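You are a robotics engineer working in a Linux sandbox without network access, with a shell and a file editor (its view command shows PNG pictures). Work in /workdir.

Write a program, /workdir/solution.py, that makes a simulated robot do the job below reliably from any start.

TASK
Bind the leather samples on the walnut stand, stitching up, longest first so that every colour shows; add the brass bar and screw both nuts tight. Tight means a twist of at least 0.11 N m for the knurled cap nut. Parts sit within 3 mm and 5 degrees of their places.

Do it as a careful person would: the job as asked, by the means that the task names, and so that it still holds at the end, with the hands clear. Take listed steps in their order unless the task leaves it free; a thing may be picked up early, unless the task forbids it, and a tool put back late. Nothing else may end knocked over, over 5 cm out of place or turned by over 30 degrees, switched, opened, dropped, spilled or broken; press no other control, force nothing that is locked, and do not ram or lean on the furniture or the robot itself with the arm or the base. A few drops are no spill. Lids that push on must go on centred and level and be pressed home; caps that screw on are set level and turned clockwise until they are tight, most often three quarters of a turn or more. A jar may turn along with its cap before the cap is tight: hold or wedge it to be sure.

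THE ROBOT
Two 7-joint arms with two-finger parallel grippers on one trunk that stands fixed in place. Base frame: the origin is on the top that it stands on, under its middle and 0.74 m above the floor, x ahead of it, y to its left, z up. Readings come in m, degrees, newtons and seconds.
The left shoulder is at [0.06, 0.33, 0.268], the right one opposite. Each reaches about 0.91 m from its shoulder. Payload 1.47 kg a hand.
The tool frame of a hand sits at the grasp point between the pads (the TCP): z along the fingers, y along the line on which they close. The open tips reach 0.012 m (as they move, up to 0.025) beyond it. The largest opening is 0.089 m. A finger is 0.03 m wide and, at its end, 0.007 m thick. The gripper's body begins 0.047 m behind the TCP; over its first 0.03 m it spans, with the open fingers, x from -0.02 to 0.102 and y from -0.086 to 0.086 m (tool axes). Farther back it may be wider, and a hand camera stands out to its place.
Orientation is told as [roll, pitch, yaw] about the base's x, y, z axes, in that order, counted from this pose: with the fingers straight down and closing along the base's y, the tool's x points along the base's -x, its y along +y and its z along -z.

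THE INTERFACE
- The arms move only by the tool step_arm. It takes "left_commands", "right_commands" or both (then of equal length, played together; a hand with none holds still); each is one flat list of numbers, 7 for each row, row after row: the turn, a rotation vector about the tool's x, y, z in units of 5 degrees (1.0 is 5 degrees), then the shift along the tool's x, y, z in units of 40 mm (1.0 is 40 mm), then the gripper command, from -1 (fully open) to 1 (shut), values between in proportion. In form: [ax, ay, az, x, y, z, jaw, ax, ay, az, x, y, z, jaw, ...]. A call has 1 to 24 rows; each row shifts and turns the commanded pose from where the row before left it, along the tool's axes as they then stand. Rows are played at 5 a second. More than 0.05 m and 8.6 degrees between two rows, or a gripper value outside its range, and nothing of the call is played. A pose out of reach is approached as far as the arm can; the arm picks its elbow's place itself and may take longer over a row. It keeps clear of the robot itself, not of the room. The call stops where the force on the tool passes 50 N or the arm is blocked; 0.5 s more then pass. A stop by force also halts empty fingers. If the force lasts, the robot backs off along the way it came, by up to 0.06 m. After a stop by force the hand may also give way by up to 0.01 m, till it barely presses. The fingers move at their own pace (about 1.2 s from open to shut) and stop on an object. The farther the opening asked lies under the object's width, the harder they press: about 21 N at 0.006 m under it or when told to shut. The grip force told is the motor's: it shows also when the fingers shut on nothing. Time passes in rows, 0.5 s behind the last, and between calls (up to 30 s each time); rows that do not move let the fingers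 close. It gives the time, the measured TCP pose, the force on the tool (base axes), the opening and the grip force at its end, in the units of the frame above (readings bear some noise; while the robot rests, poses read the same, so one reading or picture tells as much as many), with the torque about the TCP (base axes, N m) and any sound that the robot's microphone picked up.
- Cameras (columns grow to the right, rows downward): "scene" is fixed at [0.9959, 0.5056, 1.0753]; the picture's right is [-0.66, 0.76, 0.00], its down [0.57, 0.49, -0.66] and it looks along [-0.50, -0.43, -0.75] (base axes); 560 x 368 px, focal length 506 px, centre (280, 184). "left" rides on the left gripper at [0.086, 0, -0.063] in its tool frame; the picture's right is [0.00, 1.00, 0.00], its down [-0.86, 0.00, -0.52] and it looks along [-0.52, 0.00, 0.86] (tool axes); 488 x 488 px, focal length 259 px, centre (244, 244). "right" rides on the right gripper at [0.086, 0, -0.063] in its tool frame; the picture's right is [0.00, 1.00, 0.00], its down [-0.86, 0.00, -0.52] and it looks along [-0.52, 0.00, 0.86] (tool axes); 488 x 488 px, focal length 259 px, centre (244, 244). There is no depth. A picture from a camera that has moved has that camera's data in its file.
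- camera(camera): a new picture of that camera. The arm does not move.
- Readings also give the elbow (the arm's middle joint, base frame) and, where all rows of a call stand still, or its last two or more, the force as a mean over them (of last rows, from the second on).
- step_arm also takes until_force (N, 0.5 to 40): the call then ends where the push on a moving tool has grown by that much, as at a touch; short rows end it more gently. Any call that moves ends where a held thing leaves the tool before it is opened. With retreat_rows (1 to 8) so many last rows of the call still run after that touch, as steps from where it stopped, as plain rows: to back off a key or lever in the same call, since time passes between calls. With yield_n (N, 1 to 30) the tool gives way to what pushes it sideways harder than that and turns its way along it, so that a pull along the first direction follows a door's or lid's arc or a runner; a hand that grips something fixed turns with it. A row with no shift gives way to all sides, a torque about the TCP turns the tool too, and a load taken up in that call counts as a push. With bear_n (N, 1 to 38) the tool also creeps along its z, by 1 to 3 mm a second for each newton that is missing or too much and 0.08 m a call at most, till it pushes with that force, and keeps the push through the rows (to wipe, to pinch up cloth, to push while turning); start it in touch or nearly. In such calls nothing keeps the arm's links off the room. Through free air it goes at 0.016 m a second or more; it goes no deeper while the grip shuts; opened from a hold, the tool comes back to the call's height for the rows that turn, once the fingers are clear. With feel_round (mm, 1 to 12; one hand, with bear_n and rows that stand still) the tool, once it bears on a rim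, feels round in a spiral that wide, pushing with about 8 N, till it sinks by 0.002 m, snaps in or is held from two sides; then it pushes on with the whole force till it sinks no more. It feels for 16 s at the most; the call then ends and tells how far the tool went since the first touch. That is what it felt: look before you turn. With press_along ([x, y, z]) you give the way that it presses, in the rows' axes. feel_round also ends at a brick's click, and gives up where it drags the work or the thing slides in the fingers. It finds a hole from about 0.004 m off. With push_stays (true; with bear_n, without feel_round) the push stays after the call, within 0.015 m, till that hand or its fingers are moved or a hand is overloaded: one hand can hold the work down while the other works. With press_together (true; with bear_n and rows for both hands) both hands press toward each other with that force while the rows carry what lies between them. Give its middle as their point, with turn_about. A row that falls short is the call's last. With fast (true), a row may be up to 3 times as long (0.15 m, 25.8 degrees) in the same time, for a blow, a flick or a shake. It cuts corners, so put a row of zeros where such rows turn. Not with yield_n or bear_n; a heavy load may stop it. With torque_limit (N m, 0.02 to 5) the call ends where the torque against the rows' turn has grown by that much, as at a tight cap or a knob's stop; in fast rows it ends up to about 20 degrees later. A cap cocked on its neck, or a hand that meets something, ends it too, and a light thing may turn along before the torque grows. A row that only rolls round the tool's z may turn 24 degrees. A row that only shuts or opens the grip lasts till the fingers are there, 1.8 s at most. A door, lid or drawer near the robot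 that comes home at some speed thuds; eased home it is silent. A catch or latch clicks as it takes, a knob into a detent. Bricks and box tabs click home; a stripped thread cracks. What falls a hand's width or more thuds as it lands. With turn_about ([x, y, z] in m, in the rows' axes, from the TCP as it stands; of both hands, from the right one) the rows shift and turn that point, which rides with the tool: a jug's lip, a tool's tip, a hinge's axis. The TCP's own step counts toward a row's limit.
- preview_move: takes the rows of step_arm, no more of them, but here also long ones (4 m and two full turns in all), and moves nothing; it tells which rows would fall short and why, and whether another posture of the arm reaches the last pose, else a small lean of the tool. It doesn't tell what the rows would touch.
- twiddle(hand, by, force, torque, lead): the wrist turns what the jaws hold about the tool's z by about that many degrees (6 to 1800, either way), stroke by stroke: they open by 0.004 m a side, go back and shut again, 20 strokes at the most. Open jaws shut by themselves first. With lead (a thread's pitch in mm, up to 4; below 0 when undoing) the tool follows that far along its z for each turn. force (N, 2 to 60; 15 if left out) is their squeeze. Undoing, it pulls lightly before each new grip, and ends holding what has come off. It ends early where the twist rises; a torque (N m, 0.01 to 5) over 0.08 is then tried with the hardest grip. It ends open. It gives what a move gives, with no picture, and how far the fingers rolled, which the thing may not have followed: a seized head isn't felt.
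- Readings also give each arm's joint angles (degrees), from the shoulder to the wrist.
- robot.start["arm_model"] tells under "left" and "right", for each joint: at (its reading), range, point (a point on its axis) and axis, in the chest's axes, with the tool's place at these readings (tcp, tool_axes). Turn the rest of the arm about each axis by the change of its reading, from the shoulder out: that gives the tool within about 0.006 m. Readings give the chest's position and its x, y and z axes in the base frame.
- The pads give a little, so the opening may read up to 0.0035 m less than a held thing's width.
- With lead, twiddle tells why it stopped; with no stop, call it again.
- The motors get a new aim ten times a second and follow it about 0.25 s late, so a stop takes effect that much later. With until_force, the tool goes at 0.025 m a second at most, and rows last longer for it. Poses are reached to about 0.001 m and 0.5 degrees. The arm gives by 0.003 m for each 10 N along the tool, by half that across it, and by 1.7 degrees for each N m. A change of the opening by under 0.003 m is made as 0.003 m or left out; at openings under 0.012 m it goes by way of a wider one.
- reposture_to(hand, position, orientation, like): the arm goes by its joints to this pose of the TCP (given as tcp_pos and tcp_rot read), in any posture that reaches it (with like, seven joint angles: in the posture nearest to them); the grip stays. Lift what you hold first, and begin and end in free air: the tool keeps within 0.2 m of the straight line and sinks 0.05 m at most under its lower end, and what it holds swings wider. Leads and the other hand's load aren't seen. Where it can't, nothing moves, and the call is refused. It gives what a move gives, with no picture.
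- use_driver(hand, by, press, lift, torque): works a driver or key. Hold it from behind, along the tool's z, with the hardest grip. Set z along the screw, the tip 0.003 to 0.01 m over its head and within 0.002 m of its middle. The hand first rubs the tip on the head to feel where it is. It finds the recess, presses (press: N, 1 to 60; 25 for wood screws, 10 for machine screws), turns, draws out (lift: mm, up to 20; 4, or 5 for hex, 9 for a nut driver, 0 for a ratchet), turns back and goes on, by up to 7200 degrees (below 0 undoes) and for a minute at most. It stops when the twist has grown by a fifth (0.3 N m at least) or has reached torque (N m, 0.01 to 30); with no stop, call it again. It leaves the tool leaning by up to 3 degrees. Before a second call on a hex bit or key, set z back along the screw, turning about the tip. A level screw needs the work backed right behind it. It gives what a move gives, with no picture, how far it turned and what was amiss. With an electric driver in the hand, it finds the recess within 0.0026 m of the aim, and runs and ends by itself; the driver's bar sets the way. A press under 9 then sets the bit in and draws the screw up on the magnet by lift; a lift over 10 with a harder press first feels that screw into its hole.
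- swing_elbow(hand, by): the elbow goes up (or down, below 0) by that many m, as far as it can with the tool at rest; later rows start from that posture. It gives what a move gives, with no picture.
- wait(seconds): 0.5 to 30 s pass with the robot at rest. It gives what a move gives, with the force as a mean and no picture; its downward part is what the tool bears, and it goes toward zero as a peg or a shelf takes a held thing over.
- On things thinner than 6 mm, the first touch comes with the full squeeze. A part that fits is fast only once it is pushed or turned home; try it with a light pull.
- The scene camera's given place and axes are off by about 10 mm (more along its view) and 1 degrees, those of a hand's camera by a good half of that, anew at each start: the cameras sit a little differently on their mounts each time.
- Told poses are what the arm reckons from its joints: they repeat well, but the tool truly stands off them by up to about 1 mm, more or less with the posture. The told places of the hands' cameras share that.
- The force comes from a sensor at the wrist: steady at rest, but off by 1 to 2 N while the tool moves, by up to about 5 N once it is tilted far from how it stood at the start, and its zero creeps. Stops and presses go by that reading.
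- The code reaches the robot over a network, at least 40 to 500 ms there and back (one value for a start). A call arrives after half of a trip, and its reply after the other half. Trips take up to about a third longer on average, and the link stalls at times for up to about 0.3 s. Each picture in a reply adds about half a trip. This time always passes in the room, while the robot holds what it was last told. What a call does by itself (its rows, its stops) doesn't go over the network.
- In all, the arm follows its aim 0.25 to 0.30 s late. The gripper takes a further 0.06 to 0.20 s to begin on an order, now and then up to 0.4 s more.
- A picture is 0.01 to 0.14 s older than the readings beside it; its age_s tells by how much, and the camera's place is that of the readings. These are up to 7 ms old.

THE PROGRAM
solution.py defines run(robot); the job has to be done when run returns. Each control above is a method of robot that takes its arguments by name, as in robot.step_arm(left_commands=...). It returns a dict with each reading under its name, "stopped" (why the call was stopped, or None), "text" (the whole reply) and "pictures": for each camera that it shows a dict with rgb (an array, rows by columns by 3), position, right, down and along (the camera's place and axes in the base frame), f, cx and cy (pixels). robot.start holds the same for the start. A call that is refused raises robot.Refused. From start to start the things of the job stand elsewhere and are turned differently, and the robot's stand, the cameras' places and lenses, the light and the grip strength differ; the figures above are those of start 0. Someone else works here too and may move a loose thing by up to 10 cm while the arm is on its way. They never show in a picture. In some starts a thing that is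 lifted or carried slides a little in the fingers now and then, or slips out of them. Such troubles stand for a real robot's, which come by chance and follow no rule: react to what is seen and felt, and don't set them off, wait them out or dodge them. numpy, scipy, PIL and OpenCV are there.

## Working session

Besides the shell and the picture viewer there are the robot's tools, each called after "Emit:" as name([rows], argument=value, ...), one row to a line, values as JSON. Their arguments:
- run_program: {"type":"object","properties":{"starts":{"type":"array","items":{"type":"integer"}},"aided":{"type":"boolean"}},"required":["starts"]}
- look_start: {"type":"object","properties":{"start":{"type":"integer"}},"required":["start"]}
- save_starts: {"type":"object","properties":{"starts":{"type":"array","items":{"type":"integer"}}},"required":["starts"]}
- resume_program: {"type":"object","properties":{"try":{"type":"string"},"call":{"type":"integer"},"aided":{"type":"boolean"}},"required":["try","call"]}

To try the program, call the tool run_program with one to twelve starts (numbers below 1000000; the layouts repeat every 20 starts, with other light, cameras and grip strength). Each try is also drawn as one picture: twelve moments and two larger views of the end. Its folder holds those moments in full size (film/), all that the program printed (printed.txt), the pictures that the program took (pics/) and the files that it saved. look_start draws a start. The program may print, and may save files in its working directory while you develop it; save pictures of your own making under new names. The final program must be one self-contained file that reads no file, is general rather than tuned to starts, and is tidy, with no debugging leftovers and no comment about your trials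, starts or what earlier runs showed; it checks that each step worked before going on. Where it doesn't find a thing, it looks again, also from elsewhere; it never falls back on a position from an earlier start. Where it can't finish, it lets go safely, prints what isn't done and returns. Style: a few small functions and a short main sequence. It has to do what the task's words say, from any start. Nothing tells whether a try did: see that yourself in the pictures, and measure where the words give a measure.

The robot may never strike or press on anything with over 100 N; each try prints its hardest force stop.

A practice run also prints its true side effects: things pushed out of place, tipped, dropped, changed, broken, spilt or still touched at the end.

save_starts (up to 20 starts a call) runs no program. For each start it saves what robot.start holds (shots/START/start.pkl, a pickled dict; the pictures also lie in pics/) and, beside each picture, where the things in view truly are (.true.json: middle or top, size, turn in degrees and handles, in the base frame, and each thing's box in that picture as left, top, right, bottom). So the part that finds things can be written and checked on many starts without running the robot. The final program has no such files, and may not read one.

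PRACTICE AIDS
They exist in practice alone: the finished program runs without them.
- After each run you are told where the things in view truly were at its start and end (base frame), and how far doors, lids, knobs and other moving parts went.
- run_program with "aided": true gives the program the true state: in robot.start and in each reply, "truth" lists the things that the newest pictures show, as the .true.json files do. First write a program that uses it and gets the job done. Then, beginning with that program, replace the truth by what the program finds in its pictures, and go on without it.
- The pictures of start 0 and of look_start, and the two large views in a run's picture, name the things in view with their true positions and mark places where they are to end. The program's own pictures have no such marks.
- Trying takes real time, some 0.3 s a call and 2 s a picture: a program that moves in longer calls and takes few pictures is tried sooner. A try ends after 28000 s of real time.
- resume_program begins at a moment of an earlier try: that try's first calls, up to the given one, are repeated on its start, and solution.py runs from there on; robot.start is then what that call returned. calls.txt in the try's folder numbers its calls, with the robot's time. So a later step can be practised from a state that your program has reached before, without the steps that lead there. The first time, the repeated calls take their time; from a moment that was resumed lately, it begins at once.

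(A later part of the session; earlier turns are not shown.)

```bash
cd /workdir; cat src/c_view.py src/e_find.py src/f_brass.py
```

```text
# ---------------------------------------------------------------- pictures

class View:
    """A picture of a hand camera, with the pose that the hand had."""

    def __init__(self, picture, arm):
        axes = np.column_stack([picture["right"], picture["down"], picture["along"]])
        self.tool = pose(Rotation.from_matrix(axes).as_matrix() @ CAMERA[:3, :3].T, arm.tool[:3, 3])
        self.image = cv2.GaussianBlur(picture["rgb"].astype(np.float32), (0, 0), 0.6)
        self.plain = cv2.morphologyEx(self.image, cv2.MORPH_OPEN, cv2.getStructuringElement(cv2.MORPH_ELLIPSE, (5, 5)))
        self.focal, self.centre = picture["f"], np.array([picture["cx"], picture["cy"]]) - 0.5
        self.arm = arm
        self.blockers = hand_boxes(self.tool, arm.opening)[1:]

    @property
    def camera(self):
        return self.tool @ self.arm.mount

    def behind(self, boxes):
        """The same picture, with these things known to hide what lies behind them."""
        view = copy.copy(self)
        view.blockers = self.blockers + boxes
        return view

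    def project(self, points):
        local = carry(inv(self.camera), points)
        return self.centre + self.focal * local[..., :2] / np.maximum(local[..., 2:], 1e-3)

    def rays(self, pixels):
        return np.c_[(pixels - self.centre) / self.focal, np.ones(len(pixels))] @ self.camera[:3, :3].T

    def on_level(self, pixels, z):
        rays, eye = self.rays(pixels), self.camera[:3, 3]
        return eye + rays * (z - eye[2]) / np.minimum(rays[:, 2:], -0.1)

    def shows(self, points, blockers=()):
        pixels, eye = self.project(points), self.camera[:3, 3]
        seen = (abs(pixels - self.centre) < self.centre - 6).all(-1)
        for box in self.blockers:
            seen &= ~box.hides(eye, points, 0.0015)
        for box in blockers:
            seen &= ~box.hides(eye, points, 0.0008)
        return seen

    def colours(self, pixels):
        return cv2.remap(self.plain, pixels.astype(np.float32), None, cv2.INTER_LINEAR, borderMode=cv2.BORDER_REPLICATE)

    def edges_of(self, outline, frame, blockers=()):
        """The edge points of a thing that show here, with their pixels and the normals there."""
        edges = outline(carry(inv(frame), self.camera[:3, 3]))
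        edges = edges[self.shows(carry(frame, edges[:, :3]), blockers)]
        pixels = self.project(carry(frame, edges[:, :3]))
        along = unit(self.project(carry(frame, edges[:, :3] + 1e-4 * edges[:, 3:])) - pixels)
        return edges[:, :3], pixels, along[:, ::-1] * (1, -1)

    def slopes(self, pixels, normals, reach):
        """How fast the colour changes along each normal, in steps of half a pixel."""
        steps = np.arange(-reach - 1, reach + 1.01, 0.5)
        across = pixels[:, None] + normals[:, None] * steps[:, None]
        along = normals[:, None, ::-1] * (1, -1)
        profile = sum(self.colours(across + k * along) for k in (-1, 0, 1)) / 3
        return steps[1:-1], np.linalg.norm(profile[:, 2:] - profile[:, :-2], axis=2)


def edge_equations(view, outline, frame, reach, blockers):
    """For each edge point: how it moves with the pose, where the edge truly is, and how clearly."""
    points, pixels, normals = view.edges_of(outline, frame, blockers)
    if not len(points):
        return np.zeros((0, 8))
    steps, slopes = view.slopes(pixels, normals, reach)
    peak = 1 + (slopes * np.exp(-0.4 * (steps / reach) ** 2))[:, 1:-1].argmax(1)
    before, at, after = (slopes[np.arange(len(peak)), peak + k] for k in (-1, 0, 1))
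    offset = steps[peak] + np.clip(0.25 * (before - after) / np.minimum(before - 2 * at + after, -1e-6), -0.5, 0.5)
    clarity = np.clip((at - 3) / 12, 0, 1) * (at >= np.maximum(before, after))
    moved = np.stack([view.project(carry(frame, points + 1e-5 * axis)) - pixels for axis in np.eye(3)], 2)
    by_shift = (moved * normals[:, :, None]).sum(1) / 1e-5
    return np.c_[np.radians(np.cross(points, by_shift)), by_shift, offset, clarity]


def fit(views, outline, guess, freedom, blockers=(), reaches=(5, 4, 3, 2, 1.5, 1.5)):
    """The pose near the guess that lays the outline on the pictures' edges, and the share that lies so.

    freedom tells how far the guess may be off: three turns and three shifts in the thing's axes."""
    frame, stiffness = guess, 1 / np.maximum(freedom, 1e-7) ** 2
    for reach in reaches:
        table = np.vstack([edge_equations(view, outline, frame, reach, blockers) for view in views])
        if len(table) < 12:
            return guess, 0.0
        rates, offsets, clarity = table[:, :6], table[:, 6], table[:, 7]
        so_far, step = np.r_[turn_between(guess, frame), (inv(guess) @ frame)[:3, 3]], np.zeros(6)
        for _ in range(6):
            weighted = rates.T * (clarity / (1 + ((offsets - rates @ step) / (0.25 * reach)) ** 2))
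            step = np.linalg.solve(weighted @ rates + np.diag(stiffness), weighted @ offsets - stiffness * so_far)
        frame = frame @ shift(*step[3:]) @ turn(*step[:3])
    return frame, np.mean((abs(offsets - rates @ step) < 0.8) & (clarity > 0.15))


def search(views, outline, guess, spans, step, blockers=()):
    """The best of a grid of shifts along the thing's axes, as a start for fit."""
    shifts = np.array(list(itertools.product(*[step * np.arange(-round(span / step), round(span / step) + 1) for span in spans])))
    score = np.zeros(len(shifts))
    for view in views:
        points, _, normals = view.edges_of(outline, guess, blockers)
        if len(points):
            for first in range(0, len(shifts), 500):
                pixels = view.project(carry(guess, points + shifts[first:first + 500, None]))
                change = np.linalg.norm(view.colours(pixels + 1.5 * normals) - view.colours(pixels - 1.5 * normals), axis=2)
                score[first:first + 500] += np.sqrt(change).sum(1)
    return guess @ shift(*shifts[score.argmax()])


def best(results):
    return max(results, key=lambda result: result[1], default=(None, 0.0))


def refit(views, outline, frame, freedom, blockers=()):
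    """Like fit, for a thing that may have shifted by some millimetres."""
    shifted = search(views, outline, frame, np.multiply(freedom[3:], 1.6), 0.001, blockers)
    (far, support), near = (fit(views, outline, guess, freedom, blockers) for guess in (shifted, frame))
    return best([near, (far, support - 0.05)])


# ---------------------------------------------------------------- finding things

@functools.lru_cache(16)
def patches(view):
    """The corners of a picture's evenly coloured areas that have four of them."""
    shades = cv2.GaussianBlur(np.log(view.plain + 12), (0, 0), 0.7)
    slope = np.linalg.norm(np.gradient(2 * shades - 1.4 * shades.mean(2, keepdims=True), axis=(0, 1)), axis=(0, 3))
    found = []
    for limit in (0.02, 0.035, 0.06):
        _, seeds = cv2.connectedComponents((slope < limit).astype(np.uint8), connectivity=4)
        grown = cv2.watershed(view.plain.astype(np.uint8), seeds.copy())
        for label in 1 + np.flatnonzero(np.bincount(seeds.ravel())[1:] > 400):
            hull = cv2.convexHull(cv2.findNonZero((grown == label).astype(np.uint8))).astype(np.float32)
            corners = cv2.approxPolyN(hull, 4).reshape(4, 2) if len(hull) > 4 else None
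            if corners is not None and cv2.contourArea(hull) > 0.9 * cv2.contourArea(corners):
                found.append(corners.astype(float))
    return found


def rectangles(views, length, width):
    """The poses, the most level first, in which a rectangle of this size would show as one of the patches."""
    model, found = np.array([(1, 1, 0), (1, -1, 0), (-1, -1, 0), (-1, 1, 0)]) * (length / 2, width / 2, 0), []
    for view in views:
        for corners, first in itertools.product(patches(view), (0, 1)):
            seen = (np.roll(corners, first, 0) - view.centre) / view.focal
            _, turns, places, errors = cv2.solvePnPGeneric(model, seen, np.eye(3), None, flags=cv2.SOLVEPNP_IPPE)
            for turned, place, error in zip(turns, places, np.ravel(errors) * view.focal):
                middle = view.camera @ pose(cv2.Rodrigues(turned)[0], place.ravel())
                if error < 2 and tilt(middle) < 85 and -0.01 < middle[2, 3] < POST_TOP + 0.01:
                    found += [(tilt(middle) + 8 * error, middle @ turn(z=yaw)) for yaw in (0, 180)]
    return [middle for _, middle in sorted(found, key=lambda item: item[0])]


def fit_plate(views, outline, guess):
    """Fits a flat thing that may lie aslant, but takes it as level where the pictures allow that."""
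    frame, support = fit(views, outline, guess, (6, 6, 4, 0.005, 0.005, 0.005))
    if tilt(frame) < 8:
        level = fit(views, outline, levelled(frame), (0, 0, 3, 0.005, 0.005, 0.005))
        return best([level, (frame, support - 0.08)])
    return frame, support


def distinct(guesses, count=24):
    """The first few of the guesses that differ."""
    kept = []
    for guess in guesses:
        if all(distance(guess, other) > 0.006 or abs(guess - other).max() > 0.1 for other in kept):
            kept.append(guess)
    return kept[:count]


def find_stand(views):
    guesses = [shift(*middle[:2, 3]) @ turn(z=heading(middle)) @ shift(-(STAND_FRONT + STAND_BACK) / 2)
               for middle in rectangles(views, STAND_FRONT - STAND_BACK, 2 * STAND_HALF)]
    return best(fit(views, stand_outline, guess, (0, 0, 3, 0.005, 0.005, 0.003)) for guess in distinct(guesses))


def track(views, outline, frame, span, blockers=()):
    """Finds a thing that stands on the table again, where it was or anywhere within the span of that place."""
    frame, freedom = shift(z=-frame[2, 3]) @ frame, (0, 0, 3, 0.005, 0.005, 0.001)
    found = refit(views, outline, frame, freedom, blockers)
    if found[1] > 0.65:
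        return found
    guesses = [search(views, outline, frame @ turn(z=yaw), (span, span, 0), span / 36, blockers) for yaw in span * np.linspace(-250, 250, 15)]
    frame, support = best(fit(views, outline, guess, freedom, blockers) for guess in guesses)
    return best([found, (frame, support - 0.04)])


def contrast(views, frame, x):
    """How much the colour changes across a plate at this x, in the pictures that show it there."""
    strips = carry(frame, [line((x + step, -0.018, 0), (x + step, 0.018, 0))[:, :3] for step in np.linspace(-0.003, 0.003, 7)])
    shades = [np.median(np.log(view.colours(view.project(strips)) + 12), axis=1) for view in views if view.shows(strips[3]).mean() > 0.7]
    return np.median([np.linalg.norm(shade[3:] - shade[:-3], axis=1).max() for shade in shades] or 0)


def has_length(views, frame, length):
    """Whether the colour that lies round the holes ends at this length, and not at a shorter one."""
    *inside, end = (contrast(views, frame, other - HOLE_INSET) for other in SAMPLE_LENGTHS[SAMPLE_LENGTHS <= length][::-1])
    return max(inside, default=0) < min(end / 2, 0.2) and end > 0.1


def holes_missing(views, frame):
    """From 0, where both holes of a sample stand out from the leather round them, to 1, where they should show but do not."""
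    marks = []
    for view, y in itertools.product(views, (-HOLE_Y, HOLE_Y)):
        rings = carry(frame, [arc((0, y, 0), radius, 0, 330, 12)[:, :3] for radius in (0.0015, 0.0055)])
        if view.shows(rings[0]).all():
            shades = np.log(view.colours(view.project(rings)) + 12)
            hole, leather = np.median(np.linalg.norm(shades - np.median(shades[1], axis=0), axis=2), axis=1)
            marks.append(hole - 2 * leather)
    return np.clip(1 - np.mean(marks or 0.12) / 0.25, 0, 1)


def fit_sample(views, length, sunk):
    """The poses in which a sample of this length fits the pictures, each with a score that grows with how much of it shows.

    sunk tells for a pose how deep in the ground the sample would lie."""
    guesses, outline = [middle @ shift(HOLE_INSET - length / 2) for middle in rectangles(views, length, SAMPLE_WIDTH)], sample_outline(length)
    for guess in distinct([guess for guess in guesses if sunk(guess) < 0.025], 48):
        frame, support = fit_plate(views, outline, guess)
        if support > 0.4 and tilt(frame) < 2 and 0.002 < sunk(frame) < 0.01:
            frame, support = refit(views, outline, shift(z=sunk(frame)) @ frame, (0, 0, 3, 0.005, 0.005, 0))
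        seen = sum(len(view.edges_of(outline, frame)[0]) for view in views)
        if support > 0.4 and frame[2, 3] > 0 and has_length(views, frame, length):
            astray = abs(frame[2, 3] - SAMPLE_REST) > 0.004 or tilt(frame) > 2
            yield frame, support * seen / (seen + 60) - 0.2 * astray - 0.12 * holes_missing(views, frame)


def swings(view, frame, length, inset):
    """How the colour swings at the pitch of the stitches, on lines about this far inside the free end and the sides."""
    end, side, found = length - HOLE_INSET, SAMPLE_WIDTH / 2 - inset, []
    seams = [line((end - inset, -0.019, 0), (end - inset, 0.019, 0), 0.0004)]
    for y in (-side, side):
        seams += np.array_split(line((0.013, y, 0), (end - 0.008, y, 0), 0.0004), max(1, round(length / 0.045)))
    for seam in seams:
        points = carry(frame, seam[:, :3] + np.cross(seam[:, 3:], (0, 0, 1)) * np.linspace(-0.002, 0.002, 7)[:, None, None])
        shades = np.log(cv2.remap(view.image, view.project(points).astype(np.float32), None, cv2.INTER_LINEAR) + 15)
        weights = np.sqrt(np.hanning(len(seam))) * view.shows(points[3])
        wave = weights * np.exp(2j * np.pi * (seam[:, :3] * seam[:, 3:]).sum(1) / STITCH_PITCH)
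        found.append((wave - weights * wave.sum() / (weights.sum() + 1e-9)) @ shades / np.sqrt(weights.sum() + 1))
    return np.array(found)


def stitching(view, frame, length):
    """How many times more the colour swings along the seams than on the plain leather beside them."""
    seams, *plain = (swings(view, frame, length, inset) for inset in (SEAM_INSET, 0.009, 0.0135, 0.018))
    plain = np.reshape(plain, (-1, 3))
    grain = (plain.conj().T @ plain).real
    weights = inv(grain + (0.02 * np.trace(grain) + 1e-9) * np.eye(3))
    seams, plain = ((swing.conj() * (swing @ weights)).real.sum(-1) for swing in (seams, plain))
    return np.sqrt(seams.max(1).mean() / (plain.mean() + 1e-9))


def fit_mount(arm, views, freedom, span=0.0):
    """Places the hand's camera by the open fingers, which show in each of its pictures."""
    own = [copy.copy(view) for view in views]
    for view in own:
        view.tool, view.blockers = np.eye(4), []
    guess = search(own, finger_outline, np.eye(4), (span,) * 3, 0.0012)
    arm.mount = inv(fit(own, finger_outline, guess, (*freedom, 0.01, 0.01, 0.01))[0]) @ arm.mount


def level_mount(arm, views, stand, blockers):
    """Turns the hand's camera until the stand is level in its pictures."""
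    stand = search(views, stand_outline, stand, (0.006, 0.006, 0), 0.001, blockers)
    for _ in range(2):
        leaning, _ = fit(views, stand_outline, stand, (2, 2, 3, 0.005, 0.005, 0.005), blockers)
        arm.mount = turn(*-views[0].tool[:3, :3].T @ lean(leaning)) @ arm.mount
        fit_mount(arm, views, (0, 0, 0.6))
    return fit(views, stand_outline, stand, (0, 0, 3, 0.005, 0.005, 0.005), blockers)


# ---------------------------------------------------------------- finding brass

COMPASS = arc((0, 0, 0), 1, 0, 352.5, 48)[:, :2]
NUT_POINTS = np.vstack([arc((0, 0, z - NUT_HEIGHT / 2), radius, 0, 345, 24)[:, :3] for radius, z in
                        ((0.0088, 0), (0.0086, 0.011), (0.008, 0.012), (0.004, 0.0135), (0, NUT_HEIGHT))])
NUT_TURNS = np.array([turn(z=yaw) @ turn(y=tip) for tip in range(0, 181, 15) for yaw in range(0, 360, 10) if tip % 180 or not yaw])


def brass_blobs(view):
    """The convex outlines of a picture's brass-coloured areas."""
    red, green, blue = view.image.transpose(2, 0, 1) + 4
    mask = (blue / np.percentile(blue / green, 85) < 0.56 * green) & (red > 0.95 * green) & (red < 2 * green)
    mask = cv2.morphologyEx(mask.astype(np.uint8), cv2.MORPH_OPEN, np.ones((3, 3)))
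    mask = cv2.morphologyEx(mask, cv2.MORPH_CLOSE, np.ones((5, 5)))
    contours, _ = cv2.findContours(mask, cv2.RETR_EXTERNAL, cv2.CHAIN_APPROX_NONE)
    return [cv2.convexHull(contour)[:, 0].astype(float) for contour in contours if len(contour) > 20]


def box_round(view, blob, z):
    """An upright box round the thing that shows as this blob and has its middle at this height."""
    middle, size, angle = cv2.minAreaRect(view.on_level(blob, z)[:, :2].astype(np.float32))
    (width, length), angle = sorted(size), angle + 90 * (size[0] < size[1])
    return Box(shift(*middle, z) @ turn(z=angle), (-length / 2, length / 2), (-width / 2, width / 2), (-0.009, 0.009))


def boxes_near(view, point, within):
    """The boxes round the blobs that lie near the point, the nearest first."""
    boxes = [box_round(view, blob, point[2]) for blob in brass_blobs(view)]
    boxes = [box for box in boxes if distance(box.frame, shift(*point)) < within and box.half[1] > 0.003]
    return sorted(boxes, key=lambda box: distance(box.frame, shift(*point)))


def brass_spots(views, ground, known):
    """Boxes round whatever is of brass, lies on the ground and is not one of the known things."""
    found, spots = [], []
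    for view in views:
        eye = view.camera[:3, 3]
        for blob in brass_blobs(view):
            ray = view.on_level(np.tile((blob.min(0) + blob.max(0)) / 2, (101, 1)), np.linspace(0.1, 0, 101)[:, None])
            landed = np.any([box.hides(eye, ray, 0) | box.hides(eye, ray - (0, 0, 0.007), 0) for box in ground], 0)
            point = ray[landed.argmax()]
            if landed.any() and not any(box.hides(eye, point, 0.003) for box in known):
                cut_off = abs(blob - view.centre).max() > view.centre[0] - 2
                found.append((cut_off - unit(eye - point)[2], box_round(view, blob, point[2])))
    for _, box in sorted(found, key=lambda item: item[0]):
        narrowest = 0.006 if box.frame[2, 3] > 0.035 else 0.004
        if box.half[1] > narrowest and box.half[0] < 0.04 and not any(headroom([box], [spot]) > 0 for spot in spots):
            spots.append(box)
    return spots


def nut_silhouettes(view, middle, turns):
    """For each turn of a nut near the middle: how well it matches the picture, and at which pixel."""
    shades = np.log(view.image + 6)
    shades = np.dstack([shades[..., 1] - shades[..., 2], shades[..., :2].mean(2)])
    centre = view.project(middle)
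    reach = ((view.project(middle + NUT_POINTS @ turns[:, :3, :3].transpose(0, 2, 1)) - centre) @ COMPASS.T).max(1)
    radii = reach[:, None] / np.maximum(COMPASS @ COMPASS.T, 1e-6)
    normals, edge = COMPASS[radii.argmin(2)][:, None], (radii.min(2)[..., None] * COMPASS)[:, None]
    chosen = np.tile(np.r_[centre, 0], (len(turns), 1))
    for shifts, sizes in ((range(-4, 5), [0]), ((-0.4, 0, 0.4), (-0.5, 0, 0.7))):
        tries = chosen[:, None] + list(itertools.product(shifts, shifts, sizes))
        pixels = [edge + tries[:, :, None, :2] + (tries[:, :, None, 2:] + side) * normals for side in (-1, 1)]
        inner, outer = (cv2.remap(shades, side.reshape(len(turns), -1, 2).astype(np.float32), None, cv2.INTER_LINEAR) for side in pixels)
        yellower, brighter = np.moveaxis((inner - outer).reshape(len(turns), -1, len(COMPASS), 2), 3, 0)
        yellower = np.maximum(yellower, 0)
        scores = np.sqrt(yellower * (abs(brighter) + yellower)).clip(0, 0.9).mean(2)
        chosen = tries[np.arange(len(turns)), scores.argmax(1)]
    return scores.max(1), chosen[:, :2]


def bore_evidence(view, frame, offset):
    """Above zero where a dark bore shows in an even face, below where that should show but does not."""
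    facing = unit(frame[:3, 3] - view.camera[:3, 3]) @ frame[:3, 2]
    if facing < 0.3:
        return 0.0
    rings = np.array([arc((0, 0, -NUT_HEIGHT / 2), radius, 0, 345, 24)[:, :3] for radius in (0.002, 0.0042, 0.0065)])
    bore, *face = np.log(view.colours(view.project(carry(frame, rings)) + offset)[..., :2].sum(2) + 12)
    return facing ** 2 * np.clip(np.percentile(face[0] - bore, 25) - np.mean(abs(face - np.median(face))), -0.25, 0.15)


def fit_nut(views, point, turns=NUT_TURNS):
    """The pose of the nut whose middle is near the point, and how clearly it shows."""
    scores, rays = 0.01 * np.isin(np.round(turns[:, 2, 2], 2), (-1, 0, 1)), []
    for view in views:
        middles = [box.frame[:3, 3] for box in boxes_near(view, point, 0.02)[:1]] + [point]
        matches, pixels, middle = max(((*nut_silhouettes(view, middle, turns), middle) for middle in middles), key=lambda fit: fit[0].max())
        if matches.max() > 0.2:
            bores = [bore_evidence(view, shift(*middle) @ turned, pixel - view.project(middle)) for turned, pixel in zip(turns, pixels)]
            scores = scores + (matches + bores) / len(views)
            rays.append((view.camera[:3, 3], unit(view.rays(pixels))))
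    k = scores.argmax()
    weights = [1e-6 * np.eye(3) + np.diag((0, 0, 0.01))] + [np.eye(3) - np.outer(ray[k], ray[k]) for _, ray in rays]
    places = [point] + [eye for eye, _ in rays]
    middle = np.linalg.solve(sum(weights), sum(weight @ place for weight, place in zip(weights, places)))
    return shift(*middle) @ turns[k] @ shift(z=-NUT_HEIGHT / 2), scores[k]


def fit_bar(views, point):
    """The poses in which a bar near the point fits the pictures, each with its support."""
    tips = [(0, 0), (0, 15), (0, -15), (15, 0), (-15, 0), (30, 0), (-30, 0), (0, 30), (0, -30), (0, 90), (0, -90)]
    guesses = [box.frame @ turn(z=90) @ turn(x=roll) @ turn(y=pitch) @ shift(z=BAR_THICK / 2)
               for view in views for box in boxes_near(view, point, 0.025) if box.half[0] > 0.018 for roll, pitch in tips]
    guesses = [search(views, bar_outline, guess, (0.003, 0.003, 0.003), 0.0015) for guess in guesses]
    return [fit_plate(views, bar_outline, guess) for guess in distinct(guesses)]
```

```bash
cd /workdir; for s in 140 143 131 152 156; do echo $s $(stat -c %y runs/054_start$s/trace.txt | cut -c12-19); done; grep -n "truth\|open(\|pickle\|Logger\|LIMIT" solution.py; python -m pyflakes solution.py 2>&1 | head; md5sum solution.py; cp solution.py /tmp/final_v11.py; ls runs | sed 's/.*start//' | sort -nu | tail -5
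```

```text
140 07:11:51
143 07:19:45
131 07:08:29
152 07:10:07
156 07:12:22
python3.13: No module named pyflakes
e09675465db887f50a1ea8bc22190f1e  solution.py
153
154
155
156
157
```

Emit:
run_program(starts=[160,161,162,163,164,165,166,167,168,169,170,171])

```text
start 160: the program ran to its end; ended at 1299 s after 786 calls; force stops 0; side effects: none; picture: runs/055_start160/film.png
truly, at the start (base frame, m): walnut sample stand middle [0.293, 0.058, 0.044], turned 94.0 degrees; black leather sample middle [0.254, 0.242, 0.019], turned 91.0 degrees; red leather sample middle [0.253, -0.066, 0.019], turned 86.0 degrees; blue leather sample middle [0.235, -0.229, 0.019], turned 86.0 degrees; brown leather sample middle [0.238, 0.16, 0.019], turned 91.0 degrees; green leather sample middle [0.23, -0.146, 0.019], turned 86.0 degrees; orange leather sample middle [0.394, -0.159, 0.019], turned 86.0 degrees; grey leather sample middle [0.401, 0.162, 0.019], turned 91.0 degrees; yellow leather sample middle [0.397, -0.241, 0.019], turned 86.0 degrees; pink leather sample middle [0.414, -0.078, 0.019], turned 86.0 degrees; cream leather sample middle [0.414, 0.244, 0.019], turned 91.0 degrees; brass binding bar middle [0.095, 0.075, 0.004], turned 69.0 degrees; knurled cap nut middle [0.445, 0.375, 0.009], turned 2.0 degrees; knurled cap nut middle [0.389, 0.367, 0.009], turned 173.0 degrees; short divider middle [0.391, -0.328, 0.025], turned -180.0 degrees; red dauber middle [0.281, -0.33, 0.058], turned 90.0 degrees
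truly, at the end (base frame, m): walnut sample stand middle [0.291, 0.059, 0.044], turned 92.0 degrees; black leather sample middle [0.288, 0.059, 0.022], turned 92.0 degrees; red leather sample middle [0.283, 0.059, 0.026], turned 92.0 degrees; blue leather sample middle [0.277, 0.059, 0.031], turned 92.0 degrees; brown leather sample middle [0.272, 0.059, 0.036], turned 92.0 degrees; green leather sample middle [0.267, 0.059, 0.041], turned 92.0 degrees; orange leather sample middle [0.261, 0.058, 0.046], turned 92.0 degrees; grey leather sample middle [0.255, 0.058, 0.051], turned 92.0 degrees; yellow leather sample middle [0.25, 0.057, 0.056], turned 92.0 degrees; pink leather sample middle [0.245, 0.057, 0.061], turned 92.0 degrees; cream leather sample middle [0.239, 0.057, 0.066], turned 92.0 degrees; brass binding bar middle [0.226, 0.056, 0.073], turned 93.0 degrees; knurled cap nut middle [0.227, 0.039, 0.084], turned -26.0 degrees; knurled cap nut middle [0.226, 0.075, 0.084], turned -16.0 degrees; long divider middle [0.416, -0.62, 0.025], turned 90.0 degrees; letter n type middle [0.287, 0.577, 0.02], turned 90.0 degrees
The samples are bound and both nuts are tight.

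start 161: the program ran to its end; ended at 1429 s after 780 calls; force stops 0; side effects: none; picture: runs/055_start161/film.png
truly, at the start (base frame, m): walnut sample stand middle [0.311, 0.062, 0.044], turned 91.0 degrees; black leather sample middle [0.228, 0.245, 0.019], turned 90.0 degrees; red leather sample middle [0.237, -0.068, 0.019], turned 93.0 degrees; blue leather sample middle [0.24, -0.233, 0.019], turned 93.0 degrees; brown leather sample middle [0.211, 0.163, 0.019], turned 90.0 degrees; green leather sample middle [0.225, -0.151, 0.019], turned 93.0 degrees; orange leather sample middle [0.389, -0.143, 0.019], turned 93.0 degrees; grey leather sample middle [0.375, 0.163, 0.019], turned 90.0 degrees; yellow leather sample middle [0.402, -0.224, 0.019], turned 93.0 degrees; pink leather sample middle [0.398, -0.06, 0.019], turned 93.0 degrees; cream leather sample middle [0.388, 0.245, 0.019], turned 90.0 degrees; brass binding bar middle [0.295, 0.328, 0.012], turned -155.0 degrees; knurled cap nut middle [0.115, 0.224, 0.007], turned 176.0 degrees; knurled cap nut middle [0.162, 0.309, 0.015], turned -49.0 degrees; short divider middle [0.391, -0.328, 0.025], turned -180.0 degrees; red dauber middle [0.281, -0.33, 0.058], turned 90.0 degrees
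truly, at the end (base frame, m): walnut sample stand middle [0.31, 0.062, 0.044], turned 90.0 degrees; black leather sample middle [0.307, 0.063, 0.022], turned 90.0 degrees; red leather sample middle [0.301, 0.062, 0.026], turned 91.0 degrees; blue leather sample middle [0.296, 0.062, 0.031], turned 91.0 degrees; brown leather sample middle [0.29, 0.062, 0.036], turned 91.0 degrees; green leather sample middle [0.284, 0.063, 0.041], turned 90.0 degrees; orange leather sample middle [0.279, 0.062, 0.046], turned 91.0 degrees; grey leather sample middle [0.274, 0.062, 0.051], turned 91.0 degrees; yellow leather sample middle [0.268, 0.062, 0.056], turned 90.0 degrees; pink leather sample middle [0.262, 0.061, 0.061], turned 91.0 degrees; cream leather sample middle [0.257, 0.062, 0.066], turned 91.0 degrees; brass binding bar middle [0.244, 0.061, 0.073], turned 90.0 degrees; knurled cap nut middle [0.245, 0.08, 0.084], turned 34.0 degrees; knurled cap nut middle [0.245, 0.044, 0.084], turned 137.0 degrees; long divider middle [0.416, -0.62, 0.025], turned 90.0 degrees; long divider stand middle [0.416, -0.62, 0.009], turned 90.0 degrees
The samples are bound and both nuts are tight.

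start 162: the program ran to its end; ended at 1224 s after 752 calls; force stops 0; side effects: none; picture: runs/055_start162/film.png
truly, at the start (base frame, m): walnut sample stand middle [0.27, 0.052, 0.044], turned 97.0 degrees; black leather sample middle [0.23, 0.246, 0.019], turned 90.0 degrees; red leather sample middle [0.22, -0.06, 0.019], turned 90.0 degrees; blue leather sample middle [0.215, -0.224, 0.019], turned 90.0 degrees; brown leather sample middle [0.214, 0.164, 0.019], turned 90.0 degrees; green leather sample middle [0.204, -0.142, 0.019], turned 90.0 degrees; orange leather sample middle [0.368, -0.142, 0.019], turned 90.0 degrees; grey leather sample middle [0.377, 0.164, 0.019], turned 90.0 degrees; yellow leather sample middle [0.377, -0.224, 0.019], turned 90.0 degrees; pink leather sample middle [0.382, -0.06, 0.019], turned 90.0 degrees; cream leather sample middle [0.391, 0.246, 0.019], turned 90.0 degrees; brass binding bar middle [0.212, 0.352, 0.012], turned -141.0 degrees; knurled cap nut middle [0.488, 0.169, 0.007], turned 18.0 degrees; knurled cap nut middle [0.415, 0.066, 0.007], turned 80.0 degrees; short divider middle [0.391, -0.328, 0.025], turned -180.0 degrees; short divider middle [0.391, -0.37, 0.025], turned -180.0 degrees
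truly, at the end (base frame, m): walnut sample stand middle [0.265, 0.052, 0.044], turned 97.0 degrees; black leather sample middle [0.262, 0.053, 0.022], turned 97.0 degrees; red leather sample middle [0.256, 0.052, 0.026], turned 97.0 degrees; blue leather sample middle [0.251, 0.051, 0.031], turned 97.0 degrees; brown leather sample middle [0.246, 0.051, 0.036], turned 97.0 degrees; green leather sample middle [0.24, 0.05, 0.041], turned 97.0 degrees; orange leather sample middle [0.235, 0.049, 0.046], turned 97.0 degrees; grey leather sample middle [0.229, 0.049, 0.051], turned 97.0 degrees; yellow leather sample middle [0.224, 0.047, 0.056], turned 97.0 degrees; pink leather sample middle [0.218, 0.047, 0.061], turned 98.0 degrees; cream leather sample middle [0.213, 0.046, 0.066], turned 97.0 degrees; brass binding bar middle [0.201, 0.045, 0.073], turned 97.0 degrees; knurled cap nut middle [0.202, 0.027, 0.084], turned -64.0 degrees; knurled cap nut middle [0.198, 0.063, 0.084], turned 159.0 degrees; long divider middle [0.416, -0.62, 0.025], turned 90.0 degrees; letter a type middle [0.287, 0.523, 0.02], turned 90.0 degrees
The samples are bound and both nuts are tight.

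start 163: the program ran to its end; ended at 1738 s after 1002 calls; force stops 0; side effects: none; picture: runs/055_start163/film.png
truly, at the start (base frame, m): walnut sample stand middle [0.244, 0.055, 0.044], turned 88.0 degrees; black leather sample middle [0.228, 0.245, 0.019], turned 90.0 degrees; red leather sample middle [0.214, -0.062, 0.019], turned 84.0 degrees; blue leather sample middle [0.193, -0.225, 0.019], turned 84.0 degrees; brown leather sample middle [0.211, 0.163, 0.019], turned 90.0 degrees; green leather sample middle [0.19, -0.142, 0.019], turned 84.0 degrees; orange leather sample middle [0.353, -0.158, 0.019], turned 84.0 degrees; grey leather sample middle [0.375, 0.163, 0.019], turned 90.0 degrees; yellow leather sample middle [0.354, -0.24, 0.019], turned 84.0 degrees; pink leather sample middle [0.375, -0.077, 0.019], turned 84.0 degrees; cream leather sample middle [0.388, 0.245, 0.019], turned 90.0 degrees; brass binding bar middle [0.315, 0.321, 0.012], turned 127.0 degrees; knurled cap nut middle [0.461, 0.348, 0.007], turned -21.0 degrees; knurled cap nut middle [0.095, 0.175, 0.007], turned 69.0 degrees; short divider middle [0.391, -0.328, 0.025], turned -180.0 degrees; short divider middle [0.391, -0.37, 0.025], turned -180.0 degrees
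truly, at the end (base frame, m): walnut sample stand middle [0.242, 0.056, 0.044], turned 87.0 degrees; black leather sample middle [0.238, 0.057, 0.022], turned 87.0 degrees; red leather sample middle [0.233, 0.056, 0.026], turned 87.0 degrees; blue leather sample middle [0.228, 0.057, 0.031], turned 87.0 degrees; brown leather sample middle [0.222, 0.057, 0.036], turned 87.0 degrees; green leather sample middle [0.217, 0.057, 0.041], turned 87.0 degrees; orange leather sample middle [0.211, 0.057, 0.046], turned 87.0 degrees; grey leather sample middle [0.206, 0.057, 0.051], turned 86.0 degrees; yellow leather sample middle [0.201, 0.057, 0.056], turned 87.0 degrees; pink leather sample middle [0.195, 0.058, 0.061], turned 87.0 degrees; cream leather sample middle [0.19, 0.059, 0.066], turned 87.0 degrees; brass binding bar middle [0.177, 0.059, 0.073], turned -93.0 degrees; knurled cap nut middle [0.176, 0.041, 0.084], turned 147.0 degrees; knurled cap nut middle [0.178, 0.077, 0.084], turned -68.0 degrees; long divider middle [0.416, -0.62, 0.025], turned 90.0 degrees; letter a type middle [0.287, 0.523, 0.02], turned 90.0 degrees
Trouble: sample 9 slipped out of the fingers.
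Trouble: sample 9 slipped out of the fingers.
Trouble: sample 9 slipped out of the fingers.
The samples are bound and both nuts are tight.

start 164: the program ran to its end; ended at 1233 s after 806 calls; force stops 0; side effects: none; picture: runs/055_start164/film.png
truly, at the start (base frame, m): walnut sample stand middle [0.231, 0.046, 0.044], turned 93.0 degrees; black leather sample middle [0.24, 0.234, 0.019], turned 91.0 degrees; red leather sample middle [0.185, -0.081, 0.019], turned 91.0 degrees; blue leather sample middle [0.184, -0.245, 0.019], turned 91.0 degrees; brown leather sample middle [0.224, 0.152, 0.019], turned 91.0 degrees; green leather sample middle [0.171, -0.163, 0.019], turned 91.0 degrees; orange leather sample middle [0.336, -0.159, 0.019], turned 91.0 degrees; grey leather sample middle [0.388, 0.153, 0.019], turned 91.0 degrees; yellow leather sample middle [0.347, -0.241, 0.019], turned 91.0 degrees; pink leather sample middle [0.347, -0.077, 0.019], turned 91.0 degrees; cream leather sample middle [0.401, 0.235, 0.019], turned 91.0 degrees; brass binding bar middle [0.453, 0.318, 0.012], turned 75.0 degrees; knurled cap nut middle [0.164, 0.325, 0.015], turned -30.0 degrees; knurled cap nut middle [0.328, 0.367, 0.007], turned 134.0 degrees; short divider middle [0.391, -0.328, 0.025], turned -180.0 degrees; red dauber middle [0.281, -0.33, 0.058], turned 90.0 degrees
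truly, at the end (base frame, m): walnut sample stand middle [0.231, 0.046, 0.044], turned 92.0 degrees; black leather sample middle [0.227, 0.047, 0.022], turned 92.0 degrees; red leather sample middle [0.222, 0.046, 0.026], turned 92.0 degrees; blue leather sample middle [0.217, 0.046, 0.031], turned 92.0 degrees; brown leather sample middle [0.211, 0.046, 0.036], turned 92.0 degrees; green leather sample middle [0.205, 0.045, 0.041], turned 92.0 degrees; orange leather sample middle [0.2, 0.045, 0.046], turned 92.0 degrees; grey leather sample middle [0.195, 0.044, 0.051], turned 92.0 degrees; yellow leather sample middle [0.189, 0.044, 0.056], turned 92.0 degrees; pink leather sample middle [0.184, 0.044, 0.061], turned 92.0 degrees; cream leather sample middle [0.178, 0.044, 0.066], turned 92.0 degrees; brass binding bar middle [0.165, 0.044, 0.073], turned -88.0 degrees; knurled cap nut middle [0.165, 0.062, 0.084], turned -150.0 degrees; knurled cap nut middle [0.166, 0.026, 0.084], turned 46.0 degrees; long divider middle [0.416, -0.62, 0.025], turned 90.0 degrees; letter n type middle [0.287, 0.577, 0.02], turned 90.0 degrees
Trouble: reposture_to was refused: it found no way there; nothing moved.
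The samples are bound and both nuts are tight.

start 165: the program ran to its end; ended at 1373 s after 738 calls; force stops 0; side effects: none; picture: runs/055_start165/film.png
truly, at the start (base frame, m): walnut sample stand middle [0.282, 0.062, 0.044], turned 87.0 degrees; black leather sample middle [0.241, 0.247, 0.019], turned 91.0 degrees; red leather sample middle [0.23, -0.079, 0.019], turned 89.0 degrees; blue leather sample middle [0.222, -0.243, 0.019], turned 89.0 degrees; brown leather sample middle [0.226, 0.164, 0.019], turned 91.0 degrees; green leather sample middle [0.212, -0.161, 0.019], turned 89.0 degrees; orange leather sample middle [0.376, -0.164, 0.019], turned 89.0 degrees; grey leather sample middle [0.39, 0.167, 0.019], turned 91.0 degrees; yellow leather sample middle [0.384, -0.246, 0.019], turned 89.0 degrees; pink leather sample middle [0.391, -0.082, 0.019], turned 89.0 degrees; cream leather sample middle [0.402, 0.249, 0.019], turned 91.0 degrees; brass binding bar middle [0.093, 0.125, 0.004], turned -95.0 degrees; knurled cap nut middle [0.26, 0.351, 0.015], turned -84.0 degrees; knurled cap nut middle [0.177, 0.31, 0.015], turned -13.0 degrees; short divider middle [0.391, -0.328, 0.025], turned -180.0 degrees; short divider middle [0.391, -0.37, 0.025], turned -180.0 degrees
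truly, at the end (base frame, m): walnut sample stand middle [0.281, 0.061, 0.044], turned 88.0 degrees; black leather sample middle [0.278, 0.061, 0.022], turned 88.0 degrees; red leather sample middle [0.272, 0.062, 0.026], turned 88.0 degrees; blue leather sample middle [0.267, 0.062, 0.031], turned 88.0 degrees; brown leather sample middle [0.261, 0.062, 0.036], turned 88.0 degrees; green leather sample middle [0.256, 0.062, 0.041], turned 88.0 degrees; orange leather sample middle [0.25, 0.061, 0.046], turned 88.0 degrees; grey leather sample middle [0.245, 0.061, 0.051], turned 87.0 degrees; yellow leather sample middle [0.239, 0.061, 0.056], turned 87.0 degrees; pink leather sample middle [0.234, 0.062, 0.061], turned 87.0 degrees; cream leather sample middle [0.228, 0.062, 0.066], turned 87.0 degrees; brass binding bar middle [0.216, 0.064, 0.073], turned -92.0 degrees; knurled cap nut middle [0.215, 0.045, 0.084], turned 122.0 degrees; knurled cap nut middle [0.217, 0.081, 0.084], turned 139.0 degrees; long divider middle [0.416, -0.62, 0.025], turned 90.0 degrees; long divider stand middle [0.416, -0.62, 0.009], turned 90.0 degrees
The samples are bound and both nuts are tight.

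start 166: the program ran to its end; ended at 1512 s after 928 calls; force stops 0; side effects: none; picture: runs/055_start166/film.png
truly, at the start (base frame, m): walnut sample stand middle [0.23, 0.065, 0.044], turned 90.0 degrees; black leather sample middle [0.228, 0.245, 0.019], turned 90.0 degrees; red leather sample middle [0.242, -0.072, 0.019], turned 90.0 degrees; blue leather sample middle [0.237, -0.236, 0.019], turned 90.0 degrees; brown leather sample middle [0.211, 0.163, 0.019], turned 90.0 degrees; green leather sample middle [0.226, -0.154, 0.019], turned 90.0 degrees; orange leather sample middle [0.39, -0.154, 0.019], turned 90.0 degrees; grey leather sample middle [0.375, 0.163, 0.019], turned 90.0 degrees; yellow leather sample middle [0.399, -0.236, 0.019], turned 90.0 degrees; pink leather sample middle [0.404, -0.072, 0.019], turned 90.0 degrees; cream leather sample middle [0.388, 0.245, 0.019], turned 90.0 degrees; brass binding bar middle [0.467, 0.295, 0.004], turned 93.0 degrees; knurled cap nut middle [0.292, 0.371, 0.009], turned -5.0 degrees; knurled cap nut middle [0.249, 0.303, 0.015], turned 179.0 degrees; short divider middle [0.391, -0.328, 0.025], turned -180.0 degrees; red dauber middle [0.281, -0.33, 0.058], turned 90.0 degrees
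truly, at the end (base frame, m): walnut sample stand middle [0.228, 0.066, 0.044], turned 89.0 degrees; black leather sample middle [0.225, 0.066, 0.022], turned 89.0 degrees; red leather sample middle [0.219, 0.066, 0.026], turned 89.0 degrees; blue leather sample middle [0.214, 0.066, 0.031], turned 89.0 degrees; brown leather sample middle [0.209, 0.066, 0.036], turned 90.0 degrees; green leather sample middle [0.203, 0.065, 0.041], turned 89.0 degrees; orange leather sample middle [0.198, 0.065, 0.046], turned 89.0 degrees; grey leather sample middle [0.192, 0.066, 0.051], turned 88.0 degrees; yellow leather sample middle [0.187, 0.065, 0.056], turned 89.0 degrees; pink leather sample middle [0.181, 0.067, 0.061], turned 89.0 degrees; cream leather sample middle [0.176, 0.067, 0.066], turned 89.0 degrees; brass binding bar middle [0.164, 0.067, 0.073], turned -90.0 degrees; knurled cap nut middle [0.163, 0.049, 0.084], turned 139.0 degrees; knurled cap nut middle [0.163, 0.085, 0.084], turned 97.0 degrees; long divider middle [0.416, -0.62, 0.025], turned 90.0 degrees; letter n type middle [0.287, 0.577, 0.02], turned 90.0 degrees
Trouble: the bar slipped out of the fingers.
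Trouble: the bar slipped out of the fingers.
The samples are bound and both nuts are tight.

start 167: the program ran to its end; ended at 1980 s after 1068 calls; force stops 0; side effects: none; picture: runs/055_start167/film.png
truly, at the start (base frame, m): walnut sample stand middle [0.232, 0.069, 0.044], turned 90.0 degrees; black leather sample middle [0.228, 0.245, 0.019], turned 90.0 degrees; red leather sample middle [0.182, -0.034, 0.019], turned 91.0 degrees; blue leather sample middle [0.18, -0.198, 0.019], turned 91.0 degrees; brown leather sample middle [0.212, 0.163, 0.019], turned 90.0 degrees; green leather sample middle [0.167, -0.117, 0.019], turned 91.0 degrees; orange leather sample middle [0.332, -0.113, 0.019], turned 91.0 degrees; grey leather sample middle [0.375, 0.163, 0.019], turned 90.0 degrees; yellow leather sample middle [0.343, -0.195, 0.019], turned 91.0 degrees; pink leather sample middle [0.343, -0.031, 0.019], turned 91.0 degrees; cream leather sample middle [0.388, 0.245, 0.019], turned 90.0 degrees; brass binding bar middle [0.072, 0.149, 0.004], turned -122.0 degrees; knurled cap nut middle [0.269, 0.296, 0.015], turned 75.0 degrees; knurled cap nut middle [0.183, 0.37, 0.011], turned 99.0 degrees; sample board middle [0.296, 0.245, 0.008], turned 90.0 degrees; short divider middle [0.391, -0.328, 0.025], turned -180.0 degrees
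truly, at the end (base frame, m): walnut sample stand middle [0.232, 0.069, 0.044], turned 90.0 degrees; black leather sample middle [0.228, 0.069, 0.022], turned 90.0 degrees; red leather sample middle [0.223, 0.069, 0.026], turned 90.0 degrees; blue leather sample middle [0.217, 0.069, 0.031], turned 90.0 degrees; brown leather sample middle [0.212, 0.069, 0.036], turned 90.0 degrees; green leather sample middle [0.207, 0.069, 0.041], turned 90.0 degrees; orange leather sample middle [0.201, 0.069, 0.046], turned 90.0 degrees; grey leather sample middle [0.195, 0.07, 0.051], turned 90.0 degrees; yellow leather sample middle [0.19, 0.068, 0.056], turned 90.0 degrees; pink leather sample middle [0.185, 0.069, 0.061], turned 90.0 degrees; cream leather sample middle [0.18, 0.068, 0.066], turned 90.0 degrees; brass binding bar middle [0.167, 0.069, 0.073], turned -90.0 degrees; knurled cap nut middle [0.167, 0.051, 0.084], turned 76.0 degrees; knurled cap nut middle [0.167, 0.087, 0.084], turned -83.0 degrees; long divider middle [0.416, -0.62, 0.025], turned 90.0 degrees; long divider stand middle [0.416, -0.62, 0.009], turned 90.0 degrees
Trouble: sample 1 has shifted in the fingers.
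Trouble: something is in the way of the fingers at the second nut.
Trouble: something is in the way of the fingers at the second nut.
The samples are bound and both nuts are tight.

start 168: the program ran to its end; ended at 1506 s after 877 calls; force stops 0; side effects: none; picture: runs/055_start168/film.png
truly, at the start (base frame, m): walnut sample stand middle [0.288, 0.046, 0.044], turned 87.0 degrees; black leather sample middle [0.243, 0.243, 0.019], turned 86.0 degrees; red leather sample middle [0.226, -0.094, 0.019], turned 89.0 degrees; blue leather sample middle [0.219, -0.258, 0.019], turned 89.0 degrees; brown leather sample middle [0.221, 0.162, 0.019], turned 86.0 degrees; green leather sample middle [0.209, -0.176, 0.019], turned 89.0 degrees; orange leather sample middle [0.373, -0.177, 0.019], turned 89.0 degrees; grey leather sample middle [0.384, 0.152, 0.019], turned 86.0 degrees; yellow leather sample middle [0.381, -0.259, 0.019], turned 89.0 degrees; pink leather sample middle [0.388, -0.095, 0.019], turned 89.0 degrees; cream leather sample middle [0.403, 0.233, 0.019], turned 86.0 degrees; brass binding bar middle [0.09, 0.164, 0.004], turned 49.0 degrees; knurled cap nut middle [0.177, 0.392, 0.007], turned 111.0 degrees; knurled cap nut middle [0.443, 0.34, 0.015], turned -131.0 degrees; short divider middle [0.391, -0.328, 0.025], turned -180.0 degrees; red dauber middle [0.281, -0.33, 0.058], turned 90.0 degrees
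truly, at the end (base frame, m): walnut sample stand middle [0.287, 0.046, 0.044], turned 87.0 degrees; black leather sample middle [0.283, 0.046, 0.022], turned 87.0 degrees; red leather sample middle [0.278, 0.046, 0.026], turned 87.0 degrees; blue leather sample middle [0.272, 0.046, 0.031], turned 87.0 degrees; brown leather sample middle [0.267, 0.047, 0.036], turned 87.0 degrees; green leather sample middle [0.262, 0.046, 0.041], turned 86.0 degrees; orange leather sample middle [0.257, 0.048, 0.046], turned 86.0 degrees; grey leather sample middle [0.25, 0.048, 0.051], turned 86.0 degrees; yellow leather sample middle [0.245, 0.048, 0.056], turned 86.0 degrees; pink leather sample middle [0.239, 0.048, 0.061], turned 86.0 degrees; cream leather sample middle [0.235, 0.049, 0.066], turned 86.0 degrees; brass binding bar middle [0.222, 0.05, 0.073], turned 86.0 degrees; knurled cap nut middle [0.223, 0.068, 0.084], turned -48.0 degrees; knurled cap nut middle [0.221, 0.032, 0.084], turned -150.0 degrees; long divider middle [0.416, -0.62, 0.025], turned 90.0 degrees; letter a type middle [0.287, 0.523, 0.02], turned 90.0 degrees
The samples are bound and both nuts are tight.

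start 169: the program ran to its end; ended at 2066 s after 1033 calls; force stops 0; side effects: none; picture: runs/055_start169/film.png
truly, at the start (base frame, m): walnut sample stand middle [0.312, 0.046, 0.044], turned 91.0 degrees; black leather sample middle [0.228, 0.245, 0.019], turned 90.0 degrees; red leather sample middle [0.177, -0.076, 0.019], turned 92.0 degrees; blue leather sample middle [0.178, -0.24, 0.019], turned 92.0 degrees; brown leather sample middle [0.211, 0.163, 0.019], turned 90.0 degrees; green leather sample middle [0.164, -0.158, 0.019], turned 92.0 degrees; orange leather sample middle [0.328, -0.152, 0.019], turned 92.0 degrees; grey leather sample middle [0.375, 0.163, 0.019], turned 90.0 degrees; yellow leather sample middle [0.34, -0.234, 0.019], turned 92.0 degrees; pink leather sample middle [0.339, -0.07, 0.019], turned 92.0 degrees; cream leather sample middle [0.388, 0.245, 0.019], turned 90.0 degrees; brass binding bar middle [0.174, 0.363, 0.011], turned 168.0 degrees; knurled cap nut middle [0.47, 0.244, 0.007], turned -68.0 degrees; knurled cap nut middle [0.48, 0.2, 0.007], turned -19.0 degrees; short divider middle [0.391, -0.328, 0.025], turned -180.0 degrees; short divider middle [0.391, -0.37, 0.025], turned -180.0 degrees
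truly, at the end (base frame, m): walnut sample stand middle [0.311, 0.047, 0.044], turned 91.0 degrees; black leather sample middle [0.309, 0.047, 0.022], turned 92.0 degrees; red leather sample middle [0.302, 0.047, 0.026], turned 91.0 degrees; blue leather sample middle [0.297, 0.047, 0.031], turned 91.0 degrees; brown leather sample middle [0.291, 0.047, 0.036], turned 91.0 degrees; green leather sample middle [0.286, 0.046, 0.041], turned 91.0 degrees; orange leather sample middle [0.281, 0.046, 0.046], turned 91.0 degrees; grey leather sample middle [0.275, 0.047, 0.051], turned 91.0 degrees; yellow leather sample middle [0.269, 0.046, 0.056], turned 91.0 degrees; pink leather sample middle [0.264, 0.046, 0.061], turned 92.0 degrees; cream leather sample middle [0.259, 0.046, 0.066], turned 91.0 degrees; brass binding bar middle [0.246, 0.045, 0.073], turned 91.0 degrees; knurled cap nut middle [0.246, 0.064, 0.084], turned 98.0 degrees; knurled cap nut middle [0.246, 0.028, 0.084], turned -31.0 degrees; long divider middle [0.416, -0.62, 0.025], turned 90.0 degrees; letter n type middle [0.287, 0.577, 0.02], turned 90.0 degrees
Trouble: sample 7 slipped out of the fingers.
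Trouble: the fingers did not close on the bar.
Trouble: something is in the way of the fingers at the second nut.
The samples are bound and both nuts are tight.

start 170: the program ran to its end; ended at 1441 s after 872 calls; force stops 0; side effects: none; picture: runs/055_start170/film.png
truly, at the start (base frame, m): walnut sample stand middle [0.302, 0.06, 0.044], turned 89.0 degrees; black leather sample middle [0.252, 0.242, 0.019], turned 91.0 degrees; red leather sample middle [0.217, -0.08, 0.019], turned 90.0 degrees; blue leather sample middle [0.211, -0.244, 0.019], turned 90.0 degrees; brown leather sample middle [0.237, 0.16, 0.019], turned 91.0 degrees; green leather sample middle [0.2, -0.162, 0.019], turned 90.0 degrees; orange leather sample middle [0.365, -0.162, 0.019], turned 90.0 degrees; grey leather sample middle [0.401, 0.163, 0.019], turned 91.0 degrees; yellow leather sample middle [0.374, -0.244, 0.019], turned 90.0 degrees; pink leather sample middle [0.379, -0.081, 0.019], turned 90.0 degrees; cream leather sample middle [0.413, 0.245, 0.019], turned 91.0 degrees; brass binding bar middle [0.176, 0.319, 0.012], turned 152.0 degrees; knurled cap nut middle [0.092, 0.057, 0.007], turned -71.0 degrees; knurled cap nut middle [0.436, 0.375, 0.009], turned 179.0 degrees; short divider middle [0.391, -0.328, 0.025], turned -180.0 degrees; short divider middle [0.391, -0.37, 0.025], turned -180.0 degrees
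truly, at the end (base frame, m): walnut sample stand middle [0.302, 0.061, 0.044], turned 88.0 degrees; black leather sample middle [0.299, 0.061, 0.022], turned 88.0 degrees; red leather sample middle [0.293, 0.061, 0.026], turned 88.0 degrees; blue leather sample middle [0.288, 0.061, 0.031], turned 88.0 degrees; brown leather sample middle [0.283, 0.061, 0.036], turned 88.0 degrees; green leather sample middle [0.277, 0.061, 0.041], turned 89.0 degrees; orange leather sample middle [0.271, 0.062, 0.046], turned 88.0 degrees; grey leather sample middle [0.266, 0.062, 0.051], turned 89.0 degrees; yellow leather sample middle [0.261, 0.062, 0.056], turned 89.0 degrees; pink leather sample middle [0.255, 0.062, 0.061], turned 89.0 degrees; cream leather sample middle [0.25, 0.062, 0.066], turned 88.0 degrees; brass binding bar middle [0.237, 0.063, 0.073], turned -92.0 degrees; knurled cap nut middle [0.237, 0.081, 0.084], turned -80.0 degrees; knurled cap nut middle [0.236, 0.045, 0.084], turned 96.0 degrees; long divider middle [0.416, -0.62, 0.025], turned 90.0 degrees; long divider stand middle [0.416, -0.62, 0.009], turned 90.0 degrees
Trouble: sample 10 slipped out of the fingers.
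The samples are bound and both nuts are tight.

start 171: the program ran to its end; ended at 1536 s after 858 calls; force stops 0; side effects: none; picture: runs/055_start171/film.png
truly, at the start (base frame, m): walnut sample stand middle [0.231, 0.046, 0.044], turned 87.0 degrees; black leather sample middle [0.228, 0.245, 0.019], turned 90.0 degrees; red leather sample middle [0.229, -0.074, 0.019], turned 94.0 degrees; blue leather sample middle [0.236, -0.238, 0.019], turned 94.0 degrees; brown leather sample middle [0.211, 0.163, 0.019], turned 90.0 degrees; green leather sample middle [0.219, -0.157, 0.019], turned 94.0 degrees; orange leather sample middle [0.383, -0.145, 0.019], turned 94.0 degrees; grey leather sample middle [0.375, 0.163, 0.019], turned 90.0 degrees; yellow leather sample middle [0.398, -0.226, 0.019], turned 94.0 degrees; pink leather sample middle [0.39, -0.062, 0.019], turned 94.0 degrees; cream leather sample middle [0.388, 0.245, 0.019], turned 90.0 degrees; brass binding bar middle [0.177, 0.347, 0.012], turned -178.0 degrees; knurled cap nut middle [0.019, 0.188, 0.007], turned 101.0 degrees; knurled cap nut middle [0.419, 0.324, 0.015], turned 160.0 degrees; red dauber middle [0.281, -0.33, 0.058], turned 90.0 degrees; short divider middle [0.391, -0.328, 0.025], turned -180.0 degrees
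truly, at the end (base frame, m): walnut sample stand middle [0.229, 0.045, 0.044], turned 88.0 degrees; black leather sample middle [0.226, 0.045, 0.022], turned 88.0 degrees; red leather sample middle [0.22, 0.045, 0.026], turned 88.0 degrees; blue leather sample middle [0.215, 0.045, 0.031], turned 88.0 degrees; brown leather sample middle [0.21, 0.045, 0.036], turned 88.0 degrees; green leather sample middle [0.204, 0.046, 0.041], turned 87.0 degrees; orange leather sample middle [0.199, 0.047, 0.046], turned 88.0 degrees; grey leather sample middle [0.193, 0.046, 0.051], turned 88.0 degrees; yellow leather sample middle [0.189, 0.046, 0.056], turned 88.0 degrees; pink leather sample middle [0.182, 0.046, 0.061], turned 88.0 degrees; cream leather sample middle [0.178, 0.047, 0.066], turned 88.0 degrees; brass binding bar middle [0.165, 0.047, 0.073], turned -92.0 degrees; knurled cap nut middle [0.164, 0.029, 0.084], turned 170.0 degrees; knurled cap nut middle [0.165, 0.065, 0.084], turned 71.0 degrees; long divider middle [0.416, -0.62, 0.025], turned 90.0 degrees; long divider stand middle [0.416, -0.62, 0.009], turned 90.0 degrees
Trouble: the second nut is not to be seen.
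The samples are bound and both nuts are tight.
```

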